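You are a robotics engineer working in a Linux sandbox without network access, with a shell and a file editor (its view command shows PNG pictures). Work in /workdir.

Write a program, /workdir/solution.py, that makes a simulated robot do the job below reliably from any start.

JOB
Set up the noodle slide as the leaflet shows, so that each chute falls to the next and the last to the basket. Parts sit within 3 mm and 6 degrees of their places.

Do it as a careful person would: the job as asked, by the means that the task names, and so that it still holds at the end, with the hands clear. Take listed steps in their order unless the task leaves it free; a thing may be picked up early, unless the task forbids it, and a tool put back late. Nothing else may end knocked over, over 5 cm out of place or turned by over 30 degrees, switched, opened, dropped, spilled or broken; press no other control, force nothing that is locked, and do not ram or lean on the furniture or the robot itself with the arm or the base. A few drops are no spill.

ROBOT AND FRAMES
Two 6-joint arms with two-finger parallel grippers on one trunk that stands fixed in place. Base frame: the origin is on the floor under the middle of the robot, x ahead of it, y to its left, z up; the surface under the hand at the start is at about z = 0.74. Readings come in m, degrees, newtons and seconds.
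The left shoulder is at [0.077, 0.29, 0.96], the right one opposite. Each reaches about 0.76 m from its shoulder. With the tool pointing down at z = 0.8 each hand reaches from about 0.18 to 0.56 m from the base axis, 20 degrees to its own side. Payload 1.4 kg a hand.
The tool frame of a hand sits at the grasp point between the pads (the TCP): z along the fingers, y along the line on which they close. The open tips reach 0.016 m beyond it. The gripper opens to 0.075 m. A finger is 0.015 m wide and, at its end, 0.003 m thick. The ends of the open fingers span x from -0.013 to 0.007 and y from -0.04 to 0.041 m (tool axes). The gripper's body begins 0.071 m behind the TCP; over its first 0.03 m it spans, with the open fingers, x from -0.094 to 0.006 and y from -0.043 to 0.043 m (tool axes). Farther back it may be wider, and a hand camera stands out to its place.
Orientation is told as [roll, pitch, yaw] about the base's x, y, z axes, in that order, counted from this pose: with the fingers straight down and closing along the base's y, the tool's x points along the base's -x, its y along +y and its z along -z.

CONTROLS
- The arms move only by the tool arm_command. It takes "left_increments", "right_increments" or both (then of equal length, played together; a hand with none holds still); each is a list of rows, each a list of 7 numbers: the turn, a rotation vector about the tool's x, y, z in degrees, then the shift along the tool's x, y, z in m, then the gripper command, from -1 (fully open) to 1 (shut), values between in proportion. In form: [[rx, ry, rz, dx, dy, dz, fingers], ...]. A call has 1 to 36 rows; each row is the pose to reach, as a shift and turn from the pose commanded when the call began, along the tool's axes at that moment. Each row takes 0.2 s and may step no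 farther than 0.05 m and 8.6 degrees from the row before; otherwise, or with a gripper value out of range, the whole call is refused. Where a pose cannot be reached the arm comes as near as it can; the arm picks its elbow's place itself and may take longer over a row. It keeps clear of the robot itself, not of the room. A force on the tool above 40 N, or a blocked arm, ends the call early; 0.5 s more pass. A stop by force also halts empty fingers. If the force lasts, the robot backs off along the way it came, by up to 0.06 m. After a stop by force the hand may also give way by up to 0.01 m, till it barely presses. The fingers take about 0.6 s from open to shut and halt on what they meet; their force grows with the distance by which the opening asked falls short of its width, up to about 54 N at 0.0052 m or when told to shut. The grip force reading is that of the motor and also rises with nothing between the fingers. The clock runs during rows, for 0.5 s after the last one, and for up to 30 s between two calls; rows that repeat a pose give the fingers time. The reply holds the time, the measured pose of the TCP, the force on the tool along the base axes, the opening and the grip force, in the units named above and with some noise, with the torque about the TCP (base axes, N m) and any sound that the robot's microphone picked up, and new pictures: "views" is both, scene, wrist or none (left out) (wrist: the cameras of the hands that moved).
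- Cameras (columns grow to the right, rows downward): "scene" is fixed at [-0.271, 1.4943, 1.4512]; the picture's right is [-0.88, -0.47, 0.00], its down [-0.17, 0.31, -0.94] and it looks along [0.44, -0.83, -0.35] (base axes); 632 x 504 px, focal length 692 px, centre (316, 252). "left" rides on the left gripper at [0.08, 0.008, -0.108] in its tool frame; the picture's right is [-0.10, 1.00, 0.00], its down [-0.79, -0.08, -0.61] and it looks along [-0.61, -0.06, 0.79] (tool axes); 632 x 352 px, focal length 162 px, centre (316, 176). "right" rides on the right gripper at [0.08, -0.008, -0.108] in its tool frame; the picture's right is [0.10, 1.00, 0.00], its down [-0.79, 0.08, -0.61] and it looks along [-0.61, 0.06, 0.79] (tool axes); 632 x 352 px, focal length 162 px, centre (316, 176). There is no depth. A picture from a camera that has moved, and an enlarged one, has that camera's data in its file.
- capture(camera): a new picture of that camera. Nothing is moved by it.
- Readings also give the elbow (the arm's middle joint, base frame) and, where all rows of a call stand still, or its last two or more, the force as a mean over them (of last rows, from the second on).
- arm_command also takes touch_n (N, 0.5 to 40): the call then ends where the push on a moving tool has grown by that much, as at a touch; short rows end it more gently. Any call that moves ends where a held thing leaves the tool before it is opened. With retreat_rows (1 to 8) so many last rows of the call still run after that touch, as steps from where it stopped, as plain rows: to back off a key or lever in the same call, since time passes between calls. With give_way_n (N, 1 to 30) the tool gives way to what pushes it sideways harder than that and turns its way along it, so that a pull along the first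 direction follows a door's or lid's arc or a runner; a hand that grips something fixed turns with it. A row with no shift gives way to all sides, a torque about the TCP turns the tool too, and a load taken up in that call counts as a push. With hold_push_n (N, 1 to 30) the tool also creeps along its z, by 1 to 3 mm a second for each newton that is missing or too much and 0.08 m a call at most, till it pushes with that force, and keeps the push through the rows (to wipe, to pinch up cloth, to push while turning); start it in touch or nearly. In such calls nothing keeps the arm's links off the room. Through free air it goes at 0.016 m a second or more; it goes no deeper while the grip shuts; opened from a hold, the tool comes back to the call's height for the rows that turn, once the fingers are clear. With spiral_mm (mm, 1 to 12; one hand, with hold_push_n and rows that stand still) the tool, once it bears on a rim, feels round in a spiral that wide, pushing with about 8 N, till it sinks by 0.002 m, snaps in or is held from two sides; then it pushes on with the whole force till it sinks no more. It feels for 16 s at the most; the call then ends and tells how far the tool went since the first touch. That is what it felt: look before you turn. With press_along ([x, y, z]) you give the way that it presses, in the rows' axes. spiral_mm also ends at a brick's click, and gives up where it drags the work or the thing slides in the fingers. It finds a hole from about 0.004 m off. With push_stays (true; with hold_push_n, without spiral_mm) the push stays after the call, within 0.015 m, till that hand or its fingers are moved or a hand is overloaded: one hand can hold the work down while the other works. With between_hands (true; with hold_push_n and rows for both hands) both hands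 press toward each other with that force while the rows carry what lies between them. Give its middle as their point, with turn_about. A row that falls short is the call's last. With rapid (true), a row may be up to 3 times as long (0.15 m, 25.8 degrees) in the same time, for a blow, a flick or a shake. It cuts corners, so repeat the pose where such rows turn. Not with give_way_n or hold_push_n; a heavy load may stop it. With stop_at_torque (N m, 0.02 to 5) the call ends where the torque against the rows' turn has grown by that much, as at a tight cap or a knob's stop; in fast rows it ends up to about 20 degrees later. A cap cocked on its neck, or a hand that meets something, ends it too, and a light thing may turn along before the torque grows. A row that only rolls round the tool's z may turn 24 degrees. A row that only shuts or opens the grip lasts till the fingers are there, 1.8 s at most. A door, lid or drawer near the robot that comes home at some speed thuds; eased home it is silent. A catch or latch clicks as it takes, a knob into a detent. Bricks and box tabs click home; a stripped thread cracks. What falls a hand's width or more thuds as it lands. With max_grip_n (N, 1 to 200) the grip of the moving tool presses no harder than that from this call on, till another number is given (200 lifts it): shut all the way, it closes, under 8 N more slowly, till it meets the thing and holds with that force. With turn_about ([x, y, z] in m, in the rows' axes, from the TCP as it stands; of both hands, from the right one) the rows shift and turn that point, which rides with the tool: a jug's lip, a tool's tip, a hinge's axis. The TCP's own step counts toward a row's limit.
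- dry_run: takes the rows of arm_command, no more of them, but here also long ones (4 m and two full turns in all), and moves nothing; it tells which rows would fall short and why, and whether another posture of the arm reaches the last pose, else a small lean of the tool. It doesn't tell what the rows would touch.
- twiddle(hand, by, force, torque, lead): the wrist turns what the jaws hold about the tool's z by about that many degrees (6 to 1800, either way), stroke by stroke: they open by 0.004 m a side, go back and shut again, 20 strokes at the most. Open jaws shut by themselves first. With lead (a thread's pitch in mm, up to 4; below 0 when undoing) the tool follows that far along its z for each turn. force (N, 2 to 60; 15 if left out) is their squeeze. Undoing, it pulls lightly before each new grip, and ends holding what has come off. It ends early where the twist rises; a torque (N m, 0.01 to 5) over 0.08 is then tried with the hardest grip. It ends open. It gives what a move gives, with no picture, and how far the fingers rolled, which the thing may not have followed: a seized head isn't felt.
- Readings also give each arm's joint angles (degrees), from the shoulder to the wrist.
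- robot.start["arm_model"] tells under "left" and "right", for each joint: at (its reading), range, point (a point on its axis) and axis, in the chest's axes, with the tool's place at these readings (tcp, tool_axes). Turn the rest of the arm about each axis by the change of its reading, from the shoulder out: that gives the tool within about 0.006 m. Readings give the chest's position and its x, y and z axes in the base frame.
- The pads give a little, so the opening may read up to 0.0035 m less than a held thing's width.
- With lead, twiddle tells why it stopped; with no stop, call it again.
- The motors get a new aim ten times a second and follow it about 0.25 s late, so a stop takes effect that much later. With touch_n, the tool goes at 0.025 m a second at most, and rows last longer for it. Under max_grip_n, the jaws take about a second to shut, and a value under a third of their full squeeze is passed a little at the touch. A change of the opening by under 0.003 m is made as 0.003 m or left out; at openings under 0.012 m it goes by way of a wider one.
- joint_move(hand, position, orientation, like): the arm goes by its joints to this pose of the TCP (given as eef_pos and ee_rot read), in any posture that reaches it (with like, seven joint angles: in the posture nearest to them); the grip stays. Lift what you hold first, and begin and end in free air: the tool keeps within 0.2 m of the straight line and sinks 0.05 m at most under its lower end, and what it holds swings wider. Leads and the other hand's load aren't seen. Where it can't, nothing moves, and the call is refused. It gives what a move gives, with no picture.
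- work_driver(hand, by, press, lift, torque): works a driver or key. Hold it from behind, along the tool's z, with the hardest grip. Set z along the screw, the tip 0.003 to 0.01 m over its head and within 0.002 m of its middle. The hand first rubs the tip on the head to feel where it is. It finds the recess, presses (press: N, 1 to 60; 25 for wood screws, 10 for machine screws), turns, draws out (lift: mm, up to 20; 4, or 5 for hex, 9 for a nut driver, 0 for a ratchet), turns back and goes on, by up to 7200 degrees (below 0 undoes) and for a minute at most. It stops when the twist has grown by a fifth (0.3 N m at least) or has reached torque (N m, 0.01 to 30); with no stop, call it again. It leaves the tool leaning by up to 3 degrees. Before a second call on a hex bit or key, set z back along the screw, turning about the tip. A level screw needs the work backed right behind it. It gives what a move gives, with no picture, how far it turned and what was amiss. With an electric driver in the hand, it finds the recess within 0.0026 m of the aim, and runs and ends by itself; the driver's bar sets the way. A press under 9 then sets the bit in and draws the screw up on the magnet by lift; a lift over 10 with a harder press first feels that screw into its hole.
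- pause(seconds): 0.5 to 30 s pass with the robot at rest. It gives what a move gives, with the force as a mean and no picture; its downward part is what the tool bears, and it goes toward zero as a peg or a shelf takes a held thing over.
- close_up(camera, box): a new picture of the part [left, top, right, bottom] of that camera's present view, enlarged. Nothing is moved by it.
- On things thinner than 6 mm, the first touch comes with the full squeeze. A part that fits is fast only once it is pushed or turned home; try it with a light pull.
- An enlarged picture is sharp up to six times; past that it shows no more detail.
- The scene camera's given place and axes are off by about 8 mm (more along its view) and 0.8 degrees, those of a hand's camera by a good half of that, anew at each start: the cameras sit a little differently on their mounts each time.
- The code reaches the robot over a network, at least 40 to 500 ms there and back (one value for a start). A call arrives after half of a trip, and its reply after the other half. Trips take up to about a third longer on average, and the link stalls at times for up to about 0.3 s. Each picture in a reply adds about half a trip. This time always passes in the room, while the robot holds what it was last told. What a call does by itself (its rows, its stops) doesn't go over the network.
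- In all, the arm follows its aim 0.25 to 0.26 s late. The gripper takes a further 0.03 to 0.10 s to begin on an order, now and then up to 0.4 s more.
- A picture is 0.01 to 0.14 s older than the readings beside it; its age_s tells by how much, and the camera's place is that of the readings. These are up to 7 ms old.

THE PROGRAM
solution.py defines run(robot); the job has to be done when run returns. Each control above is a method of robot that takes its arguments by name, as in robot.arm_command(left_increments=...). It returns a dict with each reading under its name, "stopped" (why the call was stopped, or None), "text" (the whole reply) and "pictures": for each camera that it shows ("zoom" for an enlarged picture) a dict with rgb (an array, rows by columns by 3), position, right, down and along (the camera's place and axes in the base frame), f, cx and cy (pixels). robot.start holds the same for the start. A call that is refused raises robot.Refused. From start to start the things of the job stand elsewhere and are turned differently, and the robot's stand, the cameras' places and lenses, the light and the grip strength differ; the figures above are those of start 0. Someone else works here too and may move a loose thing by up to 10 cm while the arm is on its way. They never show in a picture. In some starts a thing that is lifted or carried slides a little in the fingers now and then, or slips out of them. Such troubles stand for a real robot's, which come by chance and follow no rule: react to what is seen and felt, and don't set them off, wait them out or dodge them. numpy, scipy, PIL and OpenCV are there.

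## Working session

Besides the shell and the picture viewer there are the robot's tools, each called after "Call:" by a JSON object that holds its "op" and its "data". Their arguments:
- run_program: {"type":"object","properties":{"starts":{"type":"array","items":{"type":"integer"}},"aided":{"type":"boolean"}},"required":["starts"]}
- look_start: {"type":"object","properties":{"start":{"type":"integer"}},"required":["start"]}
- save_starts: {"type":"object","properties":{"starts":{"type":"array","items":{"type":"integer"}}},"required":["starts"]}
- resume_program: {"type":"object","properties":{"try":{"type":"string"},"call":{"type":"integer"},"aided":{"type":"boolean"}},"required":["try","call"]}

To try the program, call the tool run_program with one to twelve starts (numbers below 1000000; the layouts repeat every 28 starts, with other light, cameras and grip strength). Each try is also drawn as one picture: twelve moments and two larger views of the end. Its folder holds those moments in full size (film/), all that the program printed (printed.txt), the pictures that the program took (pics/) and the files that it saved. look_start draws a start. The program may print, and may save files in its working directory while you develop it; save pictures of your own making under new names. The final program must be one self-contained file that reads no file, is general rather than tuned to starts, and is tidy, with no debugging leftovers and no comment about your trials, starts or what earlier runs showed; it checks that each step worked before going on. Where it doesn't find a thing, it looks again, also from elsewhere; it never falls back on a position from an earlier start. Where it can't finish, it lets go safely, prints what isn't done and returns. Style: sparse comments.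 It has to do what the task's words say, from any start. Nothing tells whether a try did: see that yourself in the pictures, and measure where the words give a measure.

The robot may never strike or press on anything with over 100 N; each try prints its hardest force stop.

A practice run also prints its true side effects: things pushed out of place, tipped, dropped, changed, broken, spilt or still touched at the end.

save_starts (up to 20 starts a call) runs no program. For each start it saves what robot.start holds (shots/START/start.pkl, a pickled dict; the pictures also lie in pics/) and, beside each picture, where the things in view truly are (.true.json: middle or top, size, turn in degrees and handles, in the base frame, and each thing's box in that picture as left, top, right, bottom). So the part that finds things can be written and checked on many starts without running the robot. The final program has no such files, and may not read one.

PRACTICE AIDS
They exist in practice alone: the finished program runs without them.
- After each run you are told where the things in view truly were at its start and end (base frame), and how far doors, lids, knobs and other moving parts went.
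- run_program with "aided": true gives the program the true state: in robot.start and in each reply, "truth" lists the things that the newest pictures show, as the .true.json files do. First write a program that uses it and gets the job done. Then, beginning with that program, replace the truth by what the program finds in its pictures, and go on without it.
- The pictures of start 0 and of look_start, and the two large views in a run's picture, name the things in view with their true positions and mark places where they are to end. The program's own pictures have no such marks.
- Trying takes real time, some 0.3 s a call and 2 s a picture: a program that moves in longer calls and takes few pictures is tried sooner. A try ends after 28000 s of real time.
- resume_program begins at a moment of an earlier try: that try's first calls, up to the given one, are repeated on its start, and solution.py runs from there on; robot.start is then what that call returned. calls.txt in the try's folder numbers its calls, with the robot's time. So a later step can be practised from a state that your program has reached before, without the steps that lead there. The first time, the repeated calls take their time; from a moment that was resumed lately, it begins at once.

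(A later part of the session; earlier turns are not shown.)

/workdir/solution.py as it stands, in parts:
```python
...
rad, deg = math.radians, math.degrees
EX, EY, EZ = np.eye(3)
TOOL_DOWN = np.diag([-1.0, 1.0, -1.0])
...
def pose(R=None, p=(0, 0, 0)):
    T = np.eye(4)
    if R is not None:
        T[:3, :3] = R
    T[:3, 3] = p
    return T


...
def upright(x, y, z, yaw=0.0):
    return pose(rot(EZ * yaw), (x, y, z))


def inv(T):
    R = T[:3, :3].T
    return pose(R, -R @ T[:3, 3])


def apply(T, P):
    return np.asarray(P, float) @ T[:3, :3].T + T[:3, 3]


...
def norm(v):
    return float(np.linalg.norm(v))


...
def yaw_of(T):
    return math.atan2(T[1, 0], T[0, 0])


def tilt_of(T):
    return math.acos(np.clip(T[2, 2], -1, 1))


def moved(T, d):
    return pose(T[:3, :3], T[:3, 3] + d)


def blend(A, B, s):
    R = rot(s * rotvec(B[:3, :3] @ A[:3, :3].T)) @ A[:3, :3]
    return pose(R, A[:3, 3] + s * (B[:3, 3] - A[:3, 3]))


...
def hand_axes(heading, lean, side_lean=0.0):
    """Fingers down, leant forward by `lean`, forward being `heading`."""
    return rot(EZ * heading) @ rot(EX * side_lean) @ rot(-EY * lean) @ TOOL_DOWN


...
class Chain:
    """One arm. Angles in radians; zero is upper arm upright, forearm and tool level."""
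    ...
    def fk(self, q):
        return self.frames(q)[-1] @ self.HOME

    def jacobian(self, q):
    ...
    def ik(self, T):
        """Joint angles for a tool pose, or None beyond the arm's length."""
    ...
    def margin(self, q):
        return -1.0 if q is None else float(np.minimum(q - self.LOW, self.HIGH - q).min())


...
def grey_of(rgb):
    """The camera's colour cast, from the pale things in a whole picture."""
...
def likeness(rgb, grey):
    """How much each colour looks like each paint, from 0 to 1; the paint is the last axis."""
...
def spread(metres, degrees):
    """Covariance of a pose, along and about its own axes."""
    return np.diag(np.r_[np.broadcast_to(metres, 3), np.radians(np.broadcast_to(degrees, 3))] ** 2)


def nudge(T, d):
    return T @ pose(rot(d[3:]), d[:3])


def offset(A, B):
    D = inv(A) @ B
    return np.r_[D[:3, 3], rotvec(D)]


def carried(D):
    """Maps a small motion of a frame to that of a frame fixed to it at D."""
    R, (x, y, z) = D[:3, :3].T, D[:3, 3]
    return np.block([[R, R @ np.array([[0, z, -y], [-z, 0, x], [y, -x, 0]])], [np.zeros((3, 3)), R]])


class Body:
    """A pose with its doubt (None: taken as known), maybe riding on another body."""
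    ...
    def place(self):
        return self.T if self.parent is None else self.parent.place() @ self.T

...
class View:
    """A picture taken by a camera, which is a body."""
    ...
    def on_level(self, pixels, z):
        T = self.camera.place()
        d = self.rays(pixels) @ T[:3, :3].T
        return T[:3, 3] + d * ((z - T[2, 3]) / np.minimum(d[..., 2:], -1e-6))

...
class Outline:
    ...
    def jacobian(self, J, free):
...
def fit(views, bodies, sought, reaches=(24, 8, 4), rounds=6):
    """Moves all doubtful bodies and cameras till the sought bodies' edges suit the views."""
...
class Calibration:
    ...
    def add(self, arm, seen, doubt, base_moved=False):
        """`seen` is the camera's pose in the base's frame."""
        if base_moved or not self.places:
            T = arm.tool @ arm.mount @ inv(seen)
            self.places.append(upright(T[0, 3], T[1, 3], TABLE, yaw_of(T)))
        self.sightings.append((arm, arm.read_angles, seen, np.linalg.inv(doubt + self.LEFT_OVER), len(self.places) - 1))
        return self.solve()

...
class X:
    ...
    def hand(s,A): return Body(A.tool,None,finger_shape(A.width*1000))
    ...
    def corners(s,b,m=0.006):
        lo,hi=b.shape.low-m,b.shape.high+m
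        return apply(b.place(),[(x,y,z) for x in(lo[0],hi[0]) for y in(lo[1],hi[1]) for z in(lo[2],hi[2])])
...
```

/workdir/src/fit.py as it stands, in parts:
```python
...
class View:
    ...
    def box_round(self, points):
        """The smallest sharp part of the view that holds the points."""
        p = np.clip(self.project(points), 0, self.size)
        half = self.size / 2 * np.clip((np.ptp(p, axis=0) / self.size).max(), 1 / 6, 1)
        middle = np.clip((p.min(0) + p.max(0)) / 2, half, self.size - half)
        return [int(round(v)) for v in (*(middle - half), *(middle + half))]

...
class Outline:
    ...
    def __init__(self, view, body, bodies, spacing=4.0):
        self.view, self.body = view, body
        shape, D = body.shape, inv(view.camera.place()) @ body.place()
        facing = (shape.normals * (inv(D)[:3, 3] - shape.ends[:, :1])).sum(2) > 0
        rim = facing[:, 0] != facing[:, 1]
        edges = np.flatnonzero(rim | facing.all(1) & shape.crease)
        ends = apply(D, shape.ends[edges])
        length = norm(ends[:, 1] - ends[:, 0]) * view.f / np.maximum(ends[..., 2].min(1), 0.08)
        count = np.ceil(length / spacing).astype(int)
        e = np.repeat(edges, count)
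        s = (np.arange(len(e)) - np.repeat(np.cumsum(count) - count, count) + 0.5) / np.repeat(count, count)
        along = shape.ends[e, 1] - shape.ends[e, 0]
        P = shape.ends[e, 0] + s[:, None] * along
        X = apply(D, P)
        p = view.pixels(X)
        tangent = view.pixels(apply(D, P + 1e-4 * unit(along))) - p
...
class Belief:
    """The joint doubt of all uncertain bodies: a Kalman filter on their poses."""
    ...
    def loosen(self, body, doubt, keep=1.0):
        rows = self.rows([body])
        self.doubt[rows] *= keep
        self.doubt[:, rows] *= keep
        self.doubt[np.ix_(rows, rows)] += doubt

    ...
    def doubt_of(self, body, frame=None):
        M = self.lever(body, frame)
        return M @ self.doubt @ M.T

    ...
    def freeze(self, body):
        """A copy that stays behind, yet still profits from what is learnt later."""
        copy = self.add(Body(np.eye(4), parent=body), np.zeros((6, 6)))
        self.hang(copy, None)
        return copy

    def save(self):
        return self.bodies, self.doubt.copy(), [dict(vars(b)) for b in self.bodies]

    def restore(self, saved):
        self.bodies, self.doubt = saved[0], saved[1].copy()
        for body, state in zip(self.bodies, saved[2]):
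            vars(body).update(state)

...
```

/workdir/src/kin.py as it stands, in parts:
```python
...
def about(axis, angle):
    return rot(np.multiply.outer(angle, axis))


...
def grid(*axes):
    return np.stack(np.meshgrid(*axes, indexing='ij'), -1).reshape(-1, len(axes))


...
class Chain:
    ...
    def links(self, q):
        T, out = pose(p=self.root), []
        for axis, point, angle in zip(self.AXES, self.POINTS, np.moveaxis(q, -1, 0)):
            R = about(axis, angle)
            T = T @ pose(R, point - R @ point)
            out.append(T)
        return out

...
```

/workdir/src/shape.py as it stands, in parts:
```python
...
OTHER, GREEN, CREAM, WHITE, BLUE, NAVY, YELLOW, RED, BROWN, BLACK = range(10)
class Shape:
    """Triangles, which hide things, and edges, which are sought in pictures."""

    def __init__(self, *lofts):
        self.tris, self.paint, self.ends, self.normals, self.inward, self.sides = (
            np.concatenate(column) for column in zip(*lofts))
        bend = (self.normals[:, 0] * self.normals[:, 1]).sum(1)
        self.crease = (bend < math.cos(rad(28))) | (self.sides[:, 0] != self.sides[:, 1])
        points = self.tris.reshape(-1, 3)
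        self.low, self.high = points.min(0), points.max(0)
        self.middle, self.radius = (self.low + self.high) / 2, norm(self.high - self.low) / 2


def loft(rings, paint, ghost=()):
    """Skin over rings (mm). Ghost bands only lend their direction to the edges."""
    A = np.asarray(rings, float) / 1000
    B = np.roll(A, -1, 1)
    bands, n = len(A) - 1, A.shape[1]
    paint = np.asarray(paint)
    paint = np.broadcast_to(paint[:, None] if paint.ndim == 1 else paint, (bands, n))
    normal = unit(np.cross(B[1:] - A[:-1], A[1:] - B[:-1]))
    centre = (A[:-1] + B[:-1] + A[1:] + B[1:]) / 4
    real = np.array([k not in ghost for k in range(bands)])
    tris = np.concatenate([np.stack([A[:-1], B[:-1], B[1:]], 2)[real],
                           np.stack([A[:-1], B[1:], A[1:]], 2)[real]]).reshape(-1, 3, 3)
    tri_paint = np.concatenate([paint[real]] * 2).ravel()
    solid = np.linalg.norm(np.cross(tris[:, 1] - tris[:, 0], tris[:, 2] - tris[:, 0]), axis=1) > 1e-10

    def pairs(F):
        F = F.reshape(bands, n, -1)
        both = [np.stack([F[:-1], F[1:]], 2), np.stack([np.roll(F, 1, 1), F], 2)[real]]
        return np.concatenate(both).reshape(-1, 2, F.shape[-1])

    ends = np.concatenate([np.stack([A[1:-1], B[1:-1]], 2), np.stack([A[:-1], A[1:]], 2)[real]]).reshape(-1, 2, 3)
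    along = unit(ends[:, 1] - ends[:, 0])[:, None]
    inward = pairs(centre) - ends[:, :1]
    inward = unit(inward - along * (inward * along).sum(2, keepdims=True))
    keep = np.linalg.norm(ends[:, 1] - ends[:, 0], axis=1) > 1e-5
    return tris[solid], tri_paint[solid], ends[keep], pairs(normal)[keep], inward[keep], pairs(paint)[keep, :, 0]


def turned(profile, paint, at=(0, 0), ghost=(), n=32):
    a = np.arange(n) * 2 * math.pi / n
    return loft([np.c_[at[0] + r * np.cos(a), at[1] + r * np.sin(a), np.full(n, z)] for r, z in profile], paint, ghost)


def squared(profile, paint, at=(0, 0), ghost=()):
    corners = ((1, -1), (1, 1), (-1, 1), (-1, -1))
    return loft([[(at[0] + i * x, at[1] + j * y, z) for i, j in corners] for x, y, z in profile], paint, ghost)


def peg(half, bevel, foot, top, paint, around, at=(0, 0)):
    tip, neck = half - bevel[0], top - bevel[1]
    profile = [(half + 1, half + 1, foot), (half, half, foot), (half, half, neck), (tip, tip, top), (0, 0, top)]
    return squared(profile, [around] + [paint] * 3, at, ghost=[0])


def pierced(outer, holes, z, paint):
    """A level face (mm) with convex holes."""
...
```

```bash
cd /workdir && df -h . | tail -1 && du -sh runs && python3 - <<'E'
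s=open('/workdir/src/shape.py').read()
s=s.replace("np.linalg.norm(np.cross(tris[:, 1] - tris[:, 0], tris[:, 2] - tris[:, 0]), axis=1)","norm(np.cross(tris[:, 1] - tris[:, 0], tris[:, 2] - tris[:, 0]))")
s=s.replace("np.linalg.norm(ends[:, 1] - ends[:, 0], axis=1)","norm(ends[:, 1] - ends[:, 0])")
s=s.replace('''    def __init__(self, *lofts):''','''    def __init__(self, *lofts, sharp=True):''')
s=s.replace("self.crease = (bend < math.cos(rad(28))) | (self.sides","self.crease = (bend < math.cos(rad(28))) & sharp | (self.sides")
s=s.replace('''        points = self.tris.reshape(-1, 3)
        self.low, self.high = points.min(0), points.max(0)
        self.middle, self.radius = (self.low + self.high) / 2, norm(self.high - self.low) / 2''','''        self.points = np.unique(self.tris.reshape(-1, 3), axis=0)
        self.low, self.high = self.points.min(0), self.points.max(0)
        self.middle = (self.low + self.high) / 2''')
s=s.replace('''def peg(half, bevel, foot, top, paint, around, at=(0, 0)):
    tip, neck = half - bevel[0], top - bevel[1]
    profile = [(half + 1, half + 1, foot), (half, half, foot), (half, half, neck), (tip, tip, top), (0, 0, top)]
''','''def peg(half, foot, top, paint, around, at=(0, 0)):
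    tip, neck = half - 1.5, top - 2.3
    profile = [(half + 1, half + 1, foot), (half, half, foot), (half, half, neck), (tip, tip, top), (0, 0, top)]
''')
s+='''

def solid(half_x, half_y, bottom, top, corner=0.0, at=(0, 0), frame=np.eye(4)):
    """A block (mm) with rounded upright corners, for keeping clear of."""
    return (frame @ pose(p=np.r_[at, (bottom + top) / 2] / 1000),
            np.array([half_x, half_y, (top - bottom) / 2]) / 1000, corner / 1000)


def rod(radius, bottom, top, at=(0, 0)):
    return solid(radius, radius, bottom, top, radius, at)


def placed(solids, T):
    return [(T @ frame, half, corner) for frame, half, corner in solids]


def distance(points, block):
    frame, half, corner = block
    q = np.abs((points - frame[:3, 3]) @ frame[:3, :3]) - half
    x, y, z = q[..., 0] + corner, q[..., 1] + corner, q[..., 2]
    flat = np.hypot(np.maximum(x, 0), np.maximum(y, 0)) + np.minimum(np.maximum(x, y), 0) - corner
    return np.hypot(np.maximum(flat, 0), np.maximum(z, 0)) + np.minimum(np.maximum(flat, z), 0)


def clearance(centres, radii, solids, most=0.03):
    """The least gap between each row of balls and the solids."""
    least, middle = np.full(len(centres), most), centres.mean(1)
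    size = (norm(centres - middle[:, None]) + radii).max(1)
    for block in solids:
        near = np.flatnonzero((distance(middle, block) - size < least) & (least > -0.005))
        least[near] = np.minimum(least[near], (distance(centres[near], block) - radii).min(1))
    return least
'''
open('/workdir/src/shape.py','w').write(s)
E
cat > src/parts.py <<'E'


# ---------------------------------------------------------------- the hand (mm)

OPEN = 0.075
FINGER = np.array([(-72, -93, 19, 12), (-64, -93, 21, 12), (-48, -59, 19, 8), (-35, -45, 14, 7), (-20, -31, 7.5, 6),
                   (-2, -19, 4, 4), (15, -6.5, 2, 2)])  # z, x of the back edge, thickness in front and behind


def fingers_shape(width):
    lofts, y = [], 500 * width
    for s in 1, -1:
        rings = np.array([[(6, s * y, z), (6, s * (y + front), z), (x, s * (y + back), z), (x, s * y, z)][::s]
                          for z, x, front, back in FINGER])
        lofts.append(loft([np.tile(rings[0].mean(0), (4, 1)), *rings, np.tile(rings[-1].mean(0), (4, 1))], BLACK))
    return Shape(*lofts)


PALM = Shape(squared([(0, 0, -96), (50, 46, -96), (50, 46, -70), (0, 0, -70)], BLACK, (-42, 0)),
             turned([(0, -210), (32, -210), (32, -96), (0, -96)], BLACK, (-44, 0), n=8))
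CAMERA_HOUSING = Shape(turned([(0, -139), (17, -129), (17, -111), (0, -101)], BLACK, (89, 0), n=8))


def hand_balls(width):
    """Centres and radii, with some room to spare, of balls that fill the hand."""
    balls = [(x, y, -82, 18) for x in (-81, -56, -31, -7) for y in (-30, -10, 10, 30)]
    balls += [(-44, 0, z, 35) for z in (-115, -145, -175)] + [(-80, 0, -112, 22), (89, 0, -120, 28)]
    balls += [(x, 0, -123, 12) for x in (0, 20, 40, 60)]
    for z in 14, 8, 1, -7, -16, -27, -39, -52, -64:
        back, r = np.interp(z, FINGER[:, 0], FINGER[:, 1]), max(np.interp(z, FINGER[:, 0], FINGER[:, 2]) / 2, 1.5)
        for x in np.linspace(6 - r, back + r, int((6 - back) / max(7, 1.8 * r)) + 1):
            balls += [(x, s * (500 * width + r), z, r + 2 - z / 35) for s in (1, -1)]
    balls = np.array(balls) / 1000
    return balls[:, :3], balls[:, 3]


# ----------------------------------------------------------------- the toy (mm)

TABLE, TRAY_FLOOR, DECK = 0.74, 0.005, 22
PEGS = (-35, -70), (-95, 25), (0, 85)
RECESSES = (-28, 7.5), (42, 7.5), (112, 7.5)
PUMP_POCKET, BASKET_POCKET = (120, 85, 21, 26), (90, -70, 44.25, 29.7)
RECESS_DEPTH, POCKET_DEPTH, PEG_HEIGHT = 7.5, 15, 12
POST_HEIGHT, PUMP_HEIGHT, RISER_HEIGHT = 50, 50, 205
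TROUGH = pose(about(EY, rad(4.8)), (0, 0, 0.0342))


def base_shape():
    a = np.arange(24) * math.pi / 12
    circle = np.c_[np.cos(a), np.sin(a)]
    square = np.array([(1, -1), (1, 0), (1, 1), (0, 1), (-1, 1), (-1, 0), (-1, -1), (0, -1)])
    lofts, holes = [squared([(0, 0, 3), (150, 118, 3), (150, 118, DECK), (0, 0, DECK)], BLUE, ghost=[2])], []
    lofts += [peg(6, DECK, DECK + PEG_HEIGHT, GREEN, BLUE, at) for at in PEGS]
    for at in RECESSES:
        floor = DECK - RECESS_DEPTH
        lofts.append(turned([(25, DECK), (24, DECK), (24, floor), (0, floor)], BLUE, at, ghost=[0]))
        holes.append(circle * 24.3 + at)
    for x, y, a, b in PUMP_POCKET, BASKET_POCKET:
        floor = DECK - POCKET_DEPTH
        lofts.append(squared([(a + 1, b + 1, DECK), (a, b, DECK), (a, b, floor), (0, 0, floor)], BLUE, (x, y), [0]))
        holes.append(square * (a, b) + (x, y))
    return Shape(*lofts, pierced(square * (150, 118), holes, DECK, BLUE))


def chute_shape():
    a = np.linspace(0, math.pi, 15)

    def bowl(r):
        return np.r_[[(-r, 9.4)], np.c_[-r * np.cos(a), -r * np.sin(a)], [(r, 9.4)]]

    def ring(section, x):
        return 1000 * apply(TROUGH, np.c_[np.full(len(section), x), section] / 1000)

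    wall, seam = np.r_[bowl(19.1), bowl(17)[::-1]], np.r_[bowl(18), bowl(18)[::-1]]
    dam, hub, cut = bowl(17.01), np.zeros((17, 2)), [CREAM] * 34
    return Shape(loft([ring(seam, -85), ring(wall, -85), ring(wall, 85), ring(seam, 85)],
                      [cut, [GREEN] * 16 + [CREAM] * 18, cut]),
                 loft([ring(hub, -84.99), ring(dam, -84.99), ring(dam, -81.5), ring(hub, -81.5)], CREAM),
                 turned([(0, 0), (13.5, 0), (13.5, 17.6)], GREEN))


def spout_shape():
    section = (4, 16.5), (5, 17.5), (5, 25), (4, 26), (-4, 26), (-5, 25), (-5, 17.5), (-4, 16.5)
    return Shape(turned([(0, 0), (10.5, 0), (10.5, 26.8), (9.3, 28), (0, 28)], YELLOW),
                 turned([(0, 1), (5.8, 1), (7, 2.2), (7, 26), (5.8, 27.2), (0, 27.2)], YELLOW, (50.4, 0)),
                 loft([[(x, y, z) for y, z in section] for x in (7.5, 49)], YELLOW), sharp=False)


def grasps(points, width, headings, best_lean, side_leans=(0,), backs=(0, 6), extra=0.0):
    """Rows of: tool pose in the part's frame, width there, cost. Later points and backs cost more."""
    k, heading, lean, side, b = grid(range(len(points)), rad(headings), rad(np.arange(-120, 121, 7.5)),
                                     rad(side_leans), range(len(backs))).T
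    tools = pose(hand_axes(heading, lean, side), np.array(points)[k.astype(int)] / 1000)
    tools = tools @ pose(p=np.outer(np.array(backs)[b.astype(int)], -EZ / 1000))
    cost = extra + 0.3 * k + 0.7 * b + ((lean - rad(best_lean)) / rad(40)) ** 2 + (side / rad(30)) ** 2
    return tools, np.full(len(k), width / 1000), cost


class Kind:
    """`turns`: how many ways round it looks alike. `entry`: how deep it goes into its place (mm).
    `ups`: which of its directions may point up when it lies still."""

    def __init__(self, name, shape, solids, turns, entry, slack, force, ups, *families):
        self.name, self.shape, self.solids, self.force = name, shape, solids, force
        self.entry, self.slack, self.round = entry / 1000, slack / 1000, turns > 4
        self.turns = upright((0, 0, 0), np.arange(turns) * 2 * math.pi / turns)
        self.rests = [pose(Rotation.align_vectors([EZ], [up])[0].as_matrix()) for up in ups]
        self.rests = [moved(T, -apply(T, shape.middle) * (1, 1, 0) - apply(T, shape.points)[:, 2].min() * EZ)
                      for T in self.rests]
        tools, widths, costs = (np.concatenate(column) for column in zip(*families))
        self.opening = min(widths.max() + 0.017, OPEN)
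        centres, radii = hand_balls(self.opening)
        free = clearance(apply(tools, centres), radii, solids) > 0
        self.grasps, self.widths, self.costs = tools[free], widths[free], costs[free]
        dots = np.concatenate([apply(frame, grid(*[np.linspace(-h, h, int(h / 0.008) + 2) for h in half - 0.3 * corner * (EX + EY)]))
                               for frame, half, corner in solids])
        self.balls = dots, np.full(len(dots), 0.002)


ROUND, CROSSWISE = np.arange(0, 360, 15), np.array([0, 180])
SIDES, ALL_FACES = [EZ, EY, -EY, -EZ], [EZ, EX, EY, -EZ]
ALONG_TROUGH = TROUGH @ pose(about(EY, math.pi / 2))
BASE_SHAPE = base_shape()
BASE_SOLIDS = [solid(150, 118, -20, DECK)] + [solid(6, 6, DECK, DECK + PEG_HEIGHT, at=at) for at in PEGS]
POST = Kind('post', Shape(turned([(0, 0), (13.5, 0), (13.1, 6), (13.1, 40), (13.55, 50), (0, 50)], GREEN),
                          peg(6, 50, 62, CREAM, GREEN)),
            [rod(13.5, 0, 50), solid(6, 6, 50, 62)], 4, PEG_HEIGHT, 1.7, 200, [EZ, EX],
            grasps([(0, 0, 22), (0, 0, 30)], 26, ROUND, 22))
CUP = Kind('cup', Shape(turned([(0, 0), (21, 0), (27, 50), (24.55, 50), (19, 5), (0, 5)], NAVY)),
           [rod(24, 0, 25), rod(27, 25, 50)], 24, RECESS_DEPTH, 2.5, 25, [EZ, (1, 0, 0.12), -EZ],
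           grasps([(0, 0, 38)], 53, ROUND, 10))
DISH = Kind('dish', Shape(turned([(0, 0), (22.5, 0), (22.5, 24), (19.8, 24), (19.8, 15), (0, 15)], [WHITE] * 4 + [OTHER])),
            [rod(22.5, 0, 24)], 24, RECESS_DEPTH, 1.5, 30, [EZ, EX, -EZ],
            grasps([(0, 0, 27)], 45, ROUND, 5, backs=(0,)), grasps([(0, 0, 14)], 45, ROUND, 5, backs=(0,), extra=2))
PUMP = Kind('pump', Shape(squared([(0, 0, 0), (20, 25, 0), (20, 25, 50), (4.4, 4.4, 50), (4.4, 4.4, 38), (0, 0, 38)], WHITE)),
            [solid(20, 25, 0, 50)], 2, POCKET_DEPTH, 1.0, 40, ALL_FACES,
            grasps([(0, 0, 36)], 40, CROSSWISE + 90, 15), grasps([(0, 0, 36)], 50, CROSSWISE, 15))
BASKET = Kind('basket', Shape(squared([(0, 0, 0), (42.5, 28, 0), (42.5, 28, 38), (39.5, 25, 38), (39.5, 25, 3), (0, 0, 3)], WHITE)),
              [solid(42.5, 28, 0, 38)], 2, POCKET_DEPTH, 1.7, 30, ALL_FACES,
              grasps([(0, 0, 36), (15, 0, 36), (-15, 0, 36)], 56, CROSSWISE, 10, backs=(0,)))
CHUTE = Kind('chute', chute_shape(),
             [rod(13.5, 0, 18), solid(8, 19.5, -85, 85, at=(-1.4, 0), frame=ALONG_TROUGH),
              solid(14.4, 18.3, -85, 85, 14, (5, 0), ALONG_TROUGH)], 1, PEG_HEIGHT, 1.7, 40, [EZ, EY, -EY, (-0.084, 0, -1)],
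             grasps([(0, 0, 36), (20, 0, 34.5), (-20, 0, 37.5)], 38, CROSSWISE, 10, np.arange(-40, 41, 10)))
RISER = Kind('riser', Shape(turned([(0, 12), (7.5, 12), (7.5, 193), (0, 193)], WHITE), peg(4.2, 193, 205, WHITE, WHITE),
                            squared([(0, 0, 0), (2.7, 2.7, 0), (4.2, 4.2, 2.3), (4.2, 4.2, 12)], WHITE)),
             [rod(7.5, 0, 205)], 4, PEG_HEIGHT, 1.6, 200, [EZ, EX],
             grasps([(0, 0, z) for z in (70, 95, 120, 145, 170)], 15, ROUND, 50, backs=(0, 11)))
SPOUT = Kind('spout', spout_shape(), [rod(10.5, 0, 28), rod(7, 1, 27, (50.4, 0)), solid(25, 5, 16.5, 26, at=(25, 0))],
             1, PEG_HEIGHT, 1.6, 200, SIDES, grasps([(0, 0, 20)], 21, ROUND, 20, backs=(0, 7)))
STOCK = {PUMP: 1, BASKET: 1, CUP: 2, DISH: 1, POST: 6, CHUTE: 3, RISER: 1, SPOUT: 1}


class Part(Body):
    def __init__(self, kind, T):
        super().__init__(T, kind.shape)
        self.kind, self.done = kind, False

    def solids(self):
        return placed(self.kind.solids, self.place())
E
cat > src/arm.py <<'E'


# -------------------------------------------------------------------- the robot

def camera_of(picture):
    U, _, V = np.linalg.svd(np.c_[picture['right'], picture['down'], picture['along']])
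    return pose(U @ V, picture['position'])


class Eye:
    def __init__(self, robot, name, camera):
        self.robot, self.name, self.camera = robot, name, camera
        first = robot.start['pictures'][name]
        self.whole = View(first, camera, grey_of(first['rgb']))

    def picture(self, box):
        return self.robot.close_up(camera=self.name, box=box)['pictures']['zoom']


class Joints(Body):
    """The tool's pose by the joints' readings, whose errors are learnt."""

    def __init__(self, arm):
        super().__init__(None)
        self.arm, self.read, self.error = arm, np.zeros(6), np.zeros(6)

    def step(self, d):
        self.error = self.error + d
        self.T = self.arm.fk(self.read + self.error)

    def lever(self, place):
        return carried(inv(self.T) @ place) @ self.arm.jacobian(self.read + self.error)


class Arm(Chain):
    """Angles are the true ones: the readings with the learnt errors put right."""
    FLEX = spread(0.0008, 0.2)
    BALLS = [(1, (0.02, 0, 0.17), 0.06), (2, (0.04, 0, 0.29), 0.06), (2, (0.11, 0, 0.324), 0.05),
             (2, (0.19, 0, 0.324), 0.05), (2, (0.265, 0, 0.324), 0.055), (3, (0.3, 0, 0.36), 0.045),
             (3, (0.339, 0, 0.384), 0.05)]

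    def __init__(self, robot, side, belief):
        self.robot, self.side, self.belief, self.sign = robot, side, belief, 1 if side == 'left' else -1
        super().__init__(self.sign)
        self.joints = belief.add(Joints(self), np.eye(6) * rad(2) ** 2)
        self.hand = belief.add(Body(np.eye(4), PALM, self.joints), self.FLEX)
        self.fingers = belief.add(Body(np.eye(4), None, self.hand), spread(0.0006, 0.3))
        self.note(robot.start)
        self.aim, self.opening, self.held = self.reading, OPEN, None
        self.mount = inv(self.reading) @ camera_of(robot.start['pictures'][side])
        self.eye = Eye(robot, side, belief.add(Body(self.mount, None, self.hand), spread(0.004, 0.5)))
        self.parking = rad([25 * self.sign, -35, 25, 25, 0, 0])

    @property
    def q(self):
        return self.joints.read + self.joints.error

    @property
    def tool(self):
        return self.hand.place()

    def note(self, reply):
        turn = Rotation.from_euler('xyz', reply[self.side + '_ee_rot'], degrees=True).as_matrix()
        self.width, self.force = reply[self.side + '_width'], np.array(reply[self.side + '_ft_force'])
        self.fingers.shape = fingers_shape(self.width)
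        before = self.joints.read
        self.read(pose(turn @ TOOL_DOWN, reply[self.side + '_eef_pos']))
        keep = 0.95 * math.exp(-norm(self.joints.read - before) / rad(25))
        self.hand.T = blend(np.eye(4), self.hand.T, keep)
        self.belief.loosen(self.hand, (1 - keep ** 2) * self.FLEX, keep)

    def read(self, T):
        q = self.ik(T)
        self.reading, self.joints.read = T, q if np.isfinite(q).all() else self.joints.read
        self.joints.step(0)

    def balls(self, q, width):
        """Balls that fill the arm and the hand, for rows of joint angles."""
        links, (centres, radii) = self.links(q), hand_balls(width)
        centres = [apply(links[k], [point]) for k, point, _ in self.BALLS] + [apply(links[-1] @ self.HOME, centres)]
        return np.concatenate(centres, -2), np.r_[[r for _, _, r in self.BALLS], radii]

    def view(self, points=None, box=None):
        picture = self.eye.picture(box or self.eye.whole.box_round(points))
        self.read(camera_of(picture) @ inv(self.mount))
        return View(picture, self.eye.camera, self.eye.whole.grey, [self.hand, self.fingers])

    def send(self, poses, **options):
        """Rows toward poses as they would be read; True unless the call was stopped."""
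        fingers = 1 - 2 * self.opening / OPEN
        rows = [[float(v) for v in (*deg(d[3:]), *d[:3], fingers)] for d in offset(self.aim, np.array(poses))]
        reply = self.robot.arm_command(**{self.side + '_increments': rows}, **options)
        self.note(reply)
        self.aim = self.reading if reply['stopped'] else poses[-1]
        return not reply['stopped']

    def rows(self, start, path, pace):
        """Rows along a path of joint angles, easing in and out."""
        path = np.concatenate([np.linspace(a, b, int(np.abs(b - a).max() / rad(3)) + 2)[1:]
                               for a, b in zip([self.ik(start) + self.joints.error, *path], path)])
        poses = np.r_[[start], self.fk(path - self.joints.error)]
        gaps = offset(poses[:-1], poses[1:])
        length = np.r_[0, np.cumsum(np.maximum(norm(gaps[:, :3]), norm(gaps[:, 3:]) / rad(200)) / pace + 1e-9)]
        count = int(length[-1]) + (3 if length[-1] > 0.7 else 1)
        speed = np.minimum(np.minimum(np.arange(count) + 1, np.arange(count)[::-1] + 1), 3)
        s = np.interp(np.cumsum(speed) / speed.sum() * length[-1], length, np.arange(len(length)))
        k = np.minimum(s.astype(int), len(gaps) - 1)
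        return list(nudge(poses[k], gaps[k] * (s - k)[:, None]))

    def follow(self, *legs, pace=0.03, rest=0):
        """Goes along paths of joint angles, one after the other; True if it got there."""
        rows = [self.aim]
        for leg in legs:
            rows += self.rows(rows[-1], leg, pace)
        rows = rows[1:] + rows[-1:] * rest
        if not all(self.send(rows[k:k + 36]) for k in range(0, len(rows), 36)):
            return False
        lag = offset(self.aim, self.reading)
        if norm(lag[:3]) > 0.016 or norm(lag[3:]) > rad(4):
            self.aim = self.reading
        return self.aim is not self.reading

    def line(self, start, end):
        return self.ik(blend(start, end, np.linspace(0, 1, 7)[1:]))

    def grip(self, opening, force=200):
        self.opening = opening
        return self.send([self.aim] * 3, max_grip_n=force)
E
cat > src/dev.py <<'E'


import pickle as _pickle, time as _time, io as _io
np.set_printoptions(precision=2,suppress=True,linewidth=220)
_LOG=[None]; _T0=_time.time(); DEV={'calls':0,'pics':0,'truth':{}, 'time':0}
def say(*a):
    if _LOG[0] is None: _LOG[0]=open(DEV.get('logname','log.txt'),'w')
    print('[%d p%d %ds]'%(DEV['calls'],DEV['pics'],_time.time()-_T0),*[round(float(x),2) if isinstance(x,(float,np.floating)) else x for x in a],file=_LOG[0],flush=True)
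def mmdeg(d): return (np.asarray(d)*[1000,1000,1000,57.3,57.3,57.3]).round(1)
def sd(C): return mmdeg(np.sqrt(np.diag(C)))
def where(T): return '(%.0f %.0f %.0f y%.0f t%.0f)'%(*(1000*T[:3,3]),deg(yaw_of(T)),deg(tilt_of(T)))
def keep(name,x): DEV.setdefault('kept',{}).setdefault(name,[]).append(x)
class Recorder:
    def __init__(s,robot):
        s.robot,s.start,s.Refused,s.out=robot,robot.start,robot.Refused,open('calls.pkl','wb'); s.write('start',{},robot.start)
    def write(s,name,kw,r):
        d=dict(r); d['pictures']={k:{**p,'rgb':None} for k,p in (r.get('pictures') or {}).items()}
        _pickle.dump((name,kw,d),s.out); s.out.flush()
        if r.get('truth'): DEV['truth']=r['truth']
    def __getattr__(s,name):
        def call(**kw):
            r=getattr(s.robot,name)(**kw); DEV['calls']+=1; DEV['pics']+=len(r.get('pictures') or {}); s.write(name,kw,r)
            if name=='arm_command':
                t=[l for l in r['text'].split('\n') if not l.startswith(('left_','right_','time','chest')) and 'joints allow' not in l]
                if t or r['stopped']: say('  NOTE',r['stopped'],str(t)[:300])
            return r
        return call
_run=run
def run(robot):
    try: _run(robot if DEV.get('replay') else Recorder(robot))
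    except BaseException:
        import traceback; say(traceback.format_exc()); raise
    finally:
        if 'kept' in DEV and not DEV.get('replay'): _pickle.dump(DEV['kept'],open('kept.pkl','wb'))
E
cat > mk.sh <<'E'
#!/bin/sh
# mk.sh [final] : builds solution.py
cd /workdir/src
ALL="kin shape colour fit parts arm seek plan job"
if [ "$1" = final ]; then for n in $ALL; do cat $n.py; done | grep -v '#DBG' > ../solution.py
else for n in ${*:-$ALL} dev; do cat $n.py; done > ../solution.py; fi
E
cat > src/xa.py <<'E'


BLUE_AREA = 0.3 * 0.236


class Bench:
    def __init__(self, robot):
        self.belief = Belief()
        self.arms = [Arm(robot, side, self.belief) for side in ('left', 'right')]
        camera = self.belief.add(Body(camera_of(robot.start['pictures']['scene'])), spread([0.008, 0.008, 0.015], 0.8))
        self.scene = Eye(robot, 'scene', camera)
        self.base, self.parts = Body(np.eye(4), BASE_SHAPE), []

    def things(self):
        return [self.base] + self.parts

    def scene_view(self, points):
        screen = [b for a in self.arms for b in (a.hand, a.fingers, Body(np.eye(4), CAMERA_HOUSING, a.hand))]
        return View(self.scene.picture(self.scene.whole.box_round(points)), self.scene.camera, self.scene.whole.grey, screen)

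    def find_base(self, view):
        blue = cv2.morphologyEx((likeness(view.smooth, view.grey)[..., BLUE] > 0.6).astype(np.uint8), cv2.MORPH_OPEN, np.ones((3, 3)))
        labels, count = ndimage.label(blue)
        if not count:
            return False
        pixels = np.argwhere(labels == np.bincount(labels[labels > 0]).argmax())[:, ::-1]
        middle, _, angle = cv2.minAreaRect(view.on_level(pixels, TABLE + DECK / 1000)[:, :2].astype(np.float32))
        before, tries = self.belief.save(), []
        for turn in range(4):
            self.base.T = upright((*middle, TABLE), rad(angle + 90 * turn))
            self.belief.add(self.base, spread([0.03, 0.03, 0.0002], [0.03, 0.03, 8]))
            self.belief.fit([view], [self.base], [self.base], (40, 20, 8, 4))
            tries.append((self.base.match, self.belief.save()))
            self.belief.restore(before)
        match, best = max(tries, key=lambda t: t[0])
        say('base', [round(t[0], 2) for t in tries])  #DBG
        if match > 0.6:
            self.belief.restore(best)
        return match > 0.6

    def reachable(self, arm, p, heading, lean):
        q = arm.ik(pose(hand_axes(rad(heading), rad(lean + np.arange(0, 45, 3))), p))
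        q = q[arm.margin(q) > rad(5)]
        return q[0] if len(q) else None

    def sight(self, arm, reaches):
        view = arm.view(self.base.corners(0.02))
        T = view.camera.place()
        self.belief.fit([view], self.things(), [self.base], reaches)
        say('sight', arm.side, self.base.match, self.base.seen, mmdeg(offset(T, view.camera.place())), where(self.base.T))  #DBG

    def survey(self):
        for arm, other in self.arms, self.arms[::-1]:
            s = arm.sign
            other.follow([other.parking])
            arm.follow([self.reachable(arm, (0.33, 0.1 * s, 1.0), -20 * s, 15)], rest=4)
            if self.base not in self.belief.bodies:
                self.find_base(arm.view(box=[105, 118, 527, 352]))
            self.sight(arm, (60, 30, 12, 4))
            x, y = self.base.T[:2, 3]
            for dx, dy, z, heading, lean in (-0.08, 0.08, 0.92, -70, 5), (-0.12, 0, 0.92, 20, 10), (-0.14, 0.03, 0.89, -20, 45), (-0.03, 0.03, 0.9, -10, 30):
                q = self.reachable(arm, (x + dx, y + dy * s, z), heading * s, lean)
                if q is not None:
                    arm.follow([q], rest=4)
                    self.sight(arm, (40, 16, 6, 3))
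            view = arm.view(apply(arm.tool, CORNERS * (0.01, 0.05, 0.02)))
            view.screen = []
            T = arm.eye.camera.T
            self.belief.fit([view], [arm.fingers], [arm.fingers], (24, 10, 4))
            say('fingers', arm.fingers.match, arm.fingers.seen, mmdeg(offset(np.eye(4), arm.fingers.T)), mmdeg(offset(T, arm.eye.camera.T)))
            say('errors', deg(arm.joints.error), mmdeg(offset(arm.mount, arm.eye.camera.T)), sd(self.belief.doubt_of(arm.eye.camera, arm.hand)))
            for y, heading in (0.1, -15), (0.2, 15), (0.35, 0), (0.52, -15):
                arm.follow([self.reachable(arm, (0.36, y * s, 1.0), heading * s, 15)], rest=4)
                view = arm.view(box=[158, 160, 474, 336])
                view.camera = self.belief.freeze(view.camera)
                self.views.append((arm, view))
        arm.follow([arm.parking], rest=3)
        view = self.scene_view(self.base.corners(0.05))
        self.belief.fit([view], self.things(), [self.base], (60, 24, 10, 4))
        say('scene', self.base.match, self.base.seen, where(self.base.T), sd(self.belief.doubt_of(self.base)))
        self.views.append((None, view))
        for s in 1, -1:
            self.views.append((None, self.scene_view((0.53, 0.33 * s, 0.8) + CORNERS * (0.17, 0.2, 0.06))))
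        for arm, v in self.views:
            keep('views', (arm and arm.side, dict(rgb=v.rgb, f=v.f, cx=v.centre[0] + .5, cy=v.centre[1] + .5), v.camera.place(), v.grey, arm and arm.eye.camera.T))
        keep('base', self.base.T)


def run(robot):
    b = Bench(robot); b.views = []
    b.survey()
E
./mk.sh kin shape colour fit parts arm xa && time python3 -c "
exec(open('/workdir/solution.py').read())
for k in STOCK: print(k.name,len(k.grasps),len(k.balls[0]),k.opening)
c=Chain(1); q=rad([10,20,10,30,15,40]); print(deg(c.ik(c.fk(q)))); J=c.jacobian(q); print(np.abs(J@np.ones(6)*1e-5-offset(c.fk(q),c.fk(q+1e-5))).max()); print(c.fk(rad([25,-35,25,25,0,0]))); print(len(hand_balls(.04)[1]))"
```

```text
/dev/vda        252G  1.7G   80G   3% /
234M	runs
pump 264 100 0.067
basket 192 140 0.07300000000000001
cup 1584 96 0.07
dish 1584 27 0.062
post 3168 53 0.043
chute 2001 279 0.055
riser 6600 56 0.032
spout 570 44 0.038000000000000006
[10. 20. 10. 30. 15. 40.]
2.6523202232938054e-10
[[-0.23 -0.42  0.88  0.35]
 [-0.11  0.91  0.41  0.44]
 [-0.97  0.   -0.26  1.17]
 [ 0.    0.    0.    1.  ]]
103
real	0m0.761s
user	0m0.782s
sys	0m0.188s
```

Call:
{"op": "run_program", "data": {"starts": [0,1,5,13], "aided": true}}

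```text
start 0: the program ran to its end; ended at 91 s after 45 calls; force stops 0; side effects: none; picture: runs/014_start0/film.png
truly, at the start (base frame, m): noodle slide base middle [0.499, 0.03, 0.757], turned -91.0 degrees; post piece middle [0.439, -0.18, 0.776], turned -90.0 degrees; bamboo chute middle [0.458, 0.307, 0.77], turned -92.0 degrees; post piece middle [0.577, -0.424, 0.776], turned -47.0 degrees; post piece middle [0.439, -0.24, 0.776], turned -90.0 degrees; bamboo chute middle [0.532, 0.304, 0.77], turned -92.0 degrees; post piece middle [0.503, -0.171, 0.776], turned 114.0 degrees; post piece middle [0.439, -0.3, 0.776], turned -90.0 degrees; post piece middle [0.514, -0.267, 0.776], turned -131.0 degrees; bamboo chute middle [0.689, 0.356, 0.765], turned -10.0 degrees; dipping cup middle [0.445, -0.37, 0.77], turned -90.0 degrees; dipping cup middle [0.507, -0.432, 0.77], turned -90.0 degrees; noodle basket middle [0.554, 0.471, 0.764], turned -92.0 degrees; spring onion dish middle [0.469, 0.474, 0.757], turned -92.0 degrees; water pump middle [0.583, -0.19, 0.77], turned -90.0 degrees; riser pipe middle [0.592, -0.375, 0.848], turned -90.0 degrees
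truly, at the end (base frame, m): noodle slide base middle [0.499, 0.03, 0.757], turned -91.0 degrees; post piece middle [0.439, -0.18, 0.776], turned -90.0 degrees; bamboo chute middle [0.458, 0.307, 0.77], turned -92.0 degrees; post piece middle [0.577, -0.424, 0.776], turned -47.0 degrees; post piece middle [0.439, -0.24, 0.776], turned -90.0 degrees; bamboo chute middle [0.532, 0.304, 0.77], turned -92.0 degrees; post piece middle [0.503, -0.171, 0.776], turned 114.0 degrees; post piece middle [0.439, -0.3, 0.776], turned -90.0 degrees; post piece middle [0.514, -0.267, 0.776], turned -131.0 degrees; bamboo chute middle [0.689, 0.356, 0.765], turned -10.0 degrees; dipping cup middle [0.445, -0.37, 0.77], turned -90.0 degrees; dipping cup middle [0.507, -0.432, 0.77], turned -90.0 degrees; noodle basket middle [0.554, 0.471, 0.764], turned -92.0 degrees; spring onion dish middle [0.469, 0.474, 0.757], turned -92.0 degrees; water pump middle [0.583, -0.19, 0.77], turned -90.0 degrees; riser pipe middle [0.592, -0.375, 0.848], turned -90.0 degrees

start 1: the program ran to its end; ended at 80 s after 43 calls; force stops 0; side effects: none; picture: runs/014_start1/film.png
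truly, at the start (base frame, m): noodle slide base middle [0.484, 0.135, 0.757], turned 169.0 degrees; post piece middle [0.439, -0.08, 0.776], turned -90.0 degrees; bamboo chute middle [0.457, 0.403, 0.77], turned -91.0 degrees; post piece middle [0.584, -0.351, 0.776], turned -109.0 degrees; post piece middle [0.439, -0.14, 0.776], turned -90.0 degrees; bamboo chute middle [0.531, 0.402, 0.77], turned -91.0 degrees; post piece middle [0.493, -0.067, 0.776], turned -65.0 degrees; post piece middle [0.439, -0.2, 0.776], turned -90.0 degrees; post piece middle [0.515, -0.238, 0.776], turned -122.0 degrees; bamboo chute middle [0.605, 0.401, 0.77], turned -91.0 degrees; dipping cup middle [0.445, -0.27, 0.77], turned -90.0 degrees; dipping cup middle [0.507, -0.332, 0.77], turned -90.0 degrees; noodle basket middle [0.548, 0.57, 0.764], turned -91.0 degrees; spring onion dish middle [0.463, 0.571, 0.757], turned -91.0 degrees; water pump middle [0.583, -0.09, 0.77], turned -90.0 degrees; riser pipe middle [0.592, -0.275, 0.848], turned -90.0 degrees
truly, at the end (base frame, m): noodle slide base middle [0.484, 0.135, 0.757], turned 169.0 degrees; post piece middle [0.439, -0.08, 0.776], turned -90.0 degrees; bamboo chute middle [0.457, 0.403, 0.77], turned -91.0 degrees; post piece middle [0.584, -0.351, 0.776], turned -109.0 degrees; post piece middle [0.439, -0.14, 0.776], turned -90.0 degrees; bamboo chute middle [0.531, 0.402, 0.77], turned -91.0 degrees; post piece middle [0.493, -0.067, 0.776], turned -65.0 degrees; post piece middle [0.439, -0.2, 0.776], turned -90.0 degrees; post piece middle [0.515, -0.238, 0.776], turned -122.0 degrees; bamboo chute middle [0.605, 0.401, 0.77], turned -91.0 degrees; dipping cup middle [0.445, -0.27, 0.77], turned -90.0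 degrees; dipping cup middle [0.507, -0.332, 0.77], turned -90.0 degrees; noodle basket middle [0.548, 0.57, 0.764], turned -91.0 degrees; spring onion dish middle [0.463, 0.571, 0.757], turned -91.0 degrees; water pump middle [0.583, -0.09, 0.77], turned -90.0 degrees; riser pipe middle [0.592, -0.275, 0.848], turned -90.0 degrees

start 5: the program ran to its end; ended at 75 s after 45 calls; force stops 0; side effects: none; picture: runs/014_start5/film.png
truly, at the start (base frame, m): noodle slide base middle [0.494, 0.039, 0.757], turned -90.0 degrees; post piece middle [0.439, -0.18, 0.776], turned -90.0 degrees; bamboo chute middle [0.443, 0.306, 0.77], turned -90.0 degrees; post piece middle [0.529, -0.19, 0.776], turned -177.0 degrees; post piece middle [0.439, -0.24, 0.776], turned -90.0 degrees; bamboo chute middle [0.517, 0.306, 0.77], turned -90.0 degrees; post piece middle [0.493, -0.246, 0.776], turned -169.0 degrees; post piece middle [0.439, -0.3, 0.776], turned -90.0 degrees; post piece middle [0.503, -0.3, 0.776], turned -90.0 degrees; bamboo chute middle [0.596, 0.378, 0.77], turned 92.0 degrees; dipping cup middle [0.445, -0.37, 0.77], turned -90.0 degrees; dipping cup middle [0.507, -0.432, 0.77], turned -90.0 degrees; noodle basket middle [0.532, 0.473, 0.764], turned -90.0 degrees; spring onion dish middle [0.447, 0.473, 0.757], turned -90.0 degrees; water pump middle [0.594, -0.208, 0.77], turned -76.0 degrees; riser pipe middle [0.592, -0.375, 0.848], turned -90.0 degrees
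truly, at the end (base frame, m): noodle slide base middle [0.494, 0.039, 0.757], turned -90.0 degrees; post piece middle [0.439, -0.18, 0.776], turned -90.0 degrees; bamboo chute middle [0.443, 0.306, 0.77], turned -90.0 degrees; post piece middle [0.529, -0.19, 0.776], turned -177.0 degrees; post piece middle [0.439, -0.24, 0.776], turned -90.0 degrees; bamboo chute middle [0.517, 0.306, 0.77], turned -90.0 degrees; post piece middle [0.493, -0.246, 0.776], turned -169.0 degrees; post piece middle [0.439, -0.3, 0.776], turned -90.0 degrees; post piece middle [0.503, -0.3, 0.776], turned -90.0 degrees; bamboo chute middle [0.596, 0.378, 0.77], turned 92.0 degrees; dipping cup middle [0.445, -0.37, 0.77], turned -90.0 degrees; dipping cup middle [0.507, -0.432, 0.77], turned -90.0 degrees; noodle basket middle [0.532, 0.473, 0.764], turned -90.0 degrees; spring onion dish middle [0.447, 0.473, 0.757], turned -90.0 degrees; water pump middle [0.594, -0.208, 0.77], turned -76.0 degrees; riser pipe middle [0.592, -0.375, 0.848], turned -90.0 degrees

start 13: the program ran to its end; ended at 92 s after 45 calls; force stops 0; side effects: none; picture: runs/014_start13/film.png
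truly, at the start (base frame, m): noodle slide base middle [0.505, -0.014, 0.757], turned -90.0 degrees; post piece middle [0.439, -0.23, 0.776], turned -90.0 degrees; bamboo chute middle [0.443, 0.256, 0.77], turned -90.0 degrees; post piece middle [0.582, -0.487, 0.776], turned -49.0 degrees; post piece middle [0.439, -0.29, 0.776], turned -90.0 degrees; bamboo chute middle [0.517, 0.256, 0.77], turned -90.0 degrees; post piece middle [0.491, -0.36, 0.776], turned 37.0 degrees; post piece middle [0.439, -0.35, 0.776], turned -90.0 degrees; post piece middle [0.542, -0.384, 0.776], turned 142.0 degrees; bamboo chute middle [0.684, 0.348, 0.758], turned -58.0 degrees; dipping cup middle [0.445, -0.42, 0.77], turned -90.0 degrees; dipping cup middle [0.507, -0.482, 0.77], turned -90.0 degrees; noodle basket middle [0.532, 0.423, 0.764], turned -90.0 degrees; spring onion dish middle [0.447, 0.423, 0.757], turned -90.0 degrees; water pump middle [0.523, -0.232, 0.77], turned 13.0 degrees; riser pipe middle [0.592, -0.425, 0.848], turned -90.0 degrees
truly, at the end (base frame, m): noodle slide base middle [0.505, -0.014, 0.757], turned -90.0 degrees; post piece middle [0.439, -0.23, 0.776], turned -90.0 degrees; bamboo chute middle [0.443, 0.256, 0.77], turned -90.0 degrees; post piece middle [0.582, -0.487, 0.776], turned -49.0 degrees; post piece middle [0.439, -0.29, 0.776], turned -90.0 degrees; bamboo chute middle [0.517, 0.256, 0.77], turned -90.0 degrees; post piece middle [0.491, -0.36, 0.776], turned 37.0 degrees; post piece middle [0.439, -0.35, 0.776], turned -90.0 degrees; post piece middle [0.542, -0.384, 0.776], turned 142.0 degrees; bamboo chute middle [0.684, 0.348, 0.758], turned -58.0 degrees; dipping cup middle [0.445, -0.42, 0.77], turned -90.0 degrees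; dipping cup middle [0.507, -0.482, 0.77], turned -90.0 degrees; noodle basket middle [0.532, 0.423, 0.764], turned -90.0 degrees; spring onion dish middle [0.447, 0.423, 0.757], turned -90.0 degrees; water pump middle [0.523, -0.232, 0.77], turned 13.0 degrees; riser pipe middle [0.592, -0.425, 0.848], turned -90.0 degrees
```

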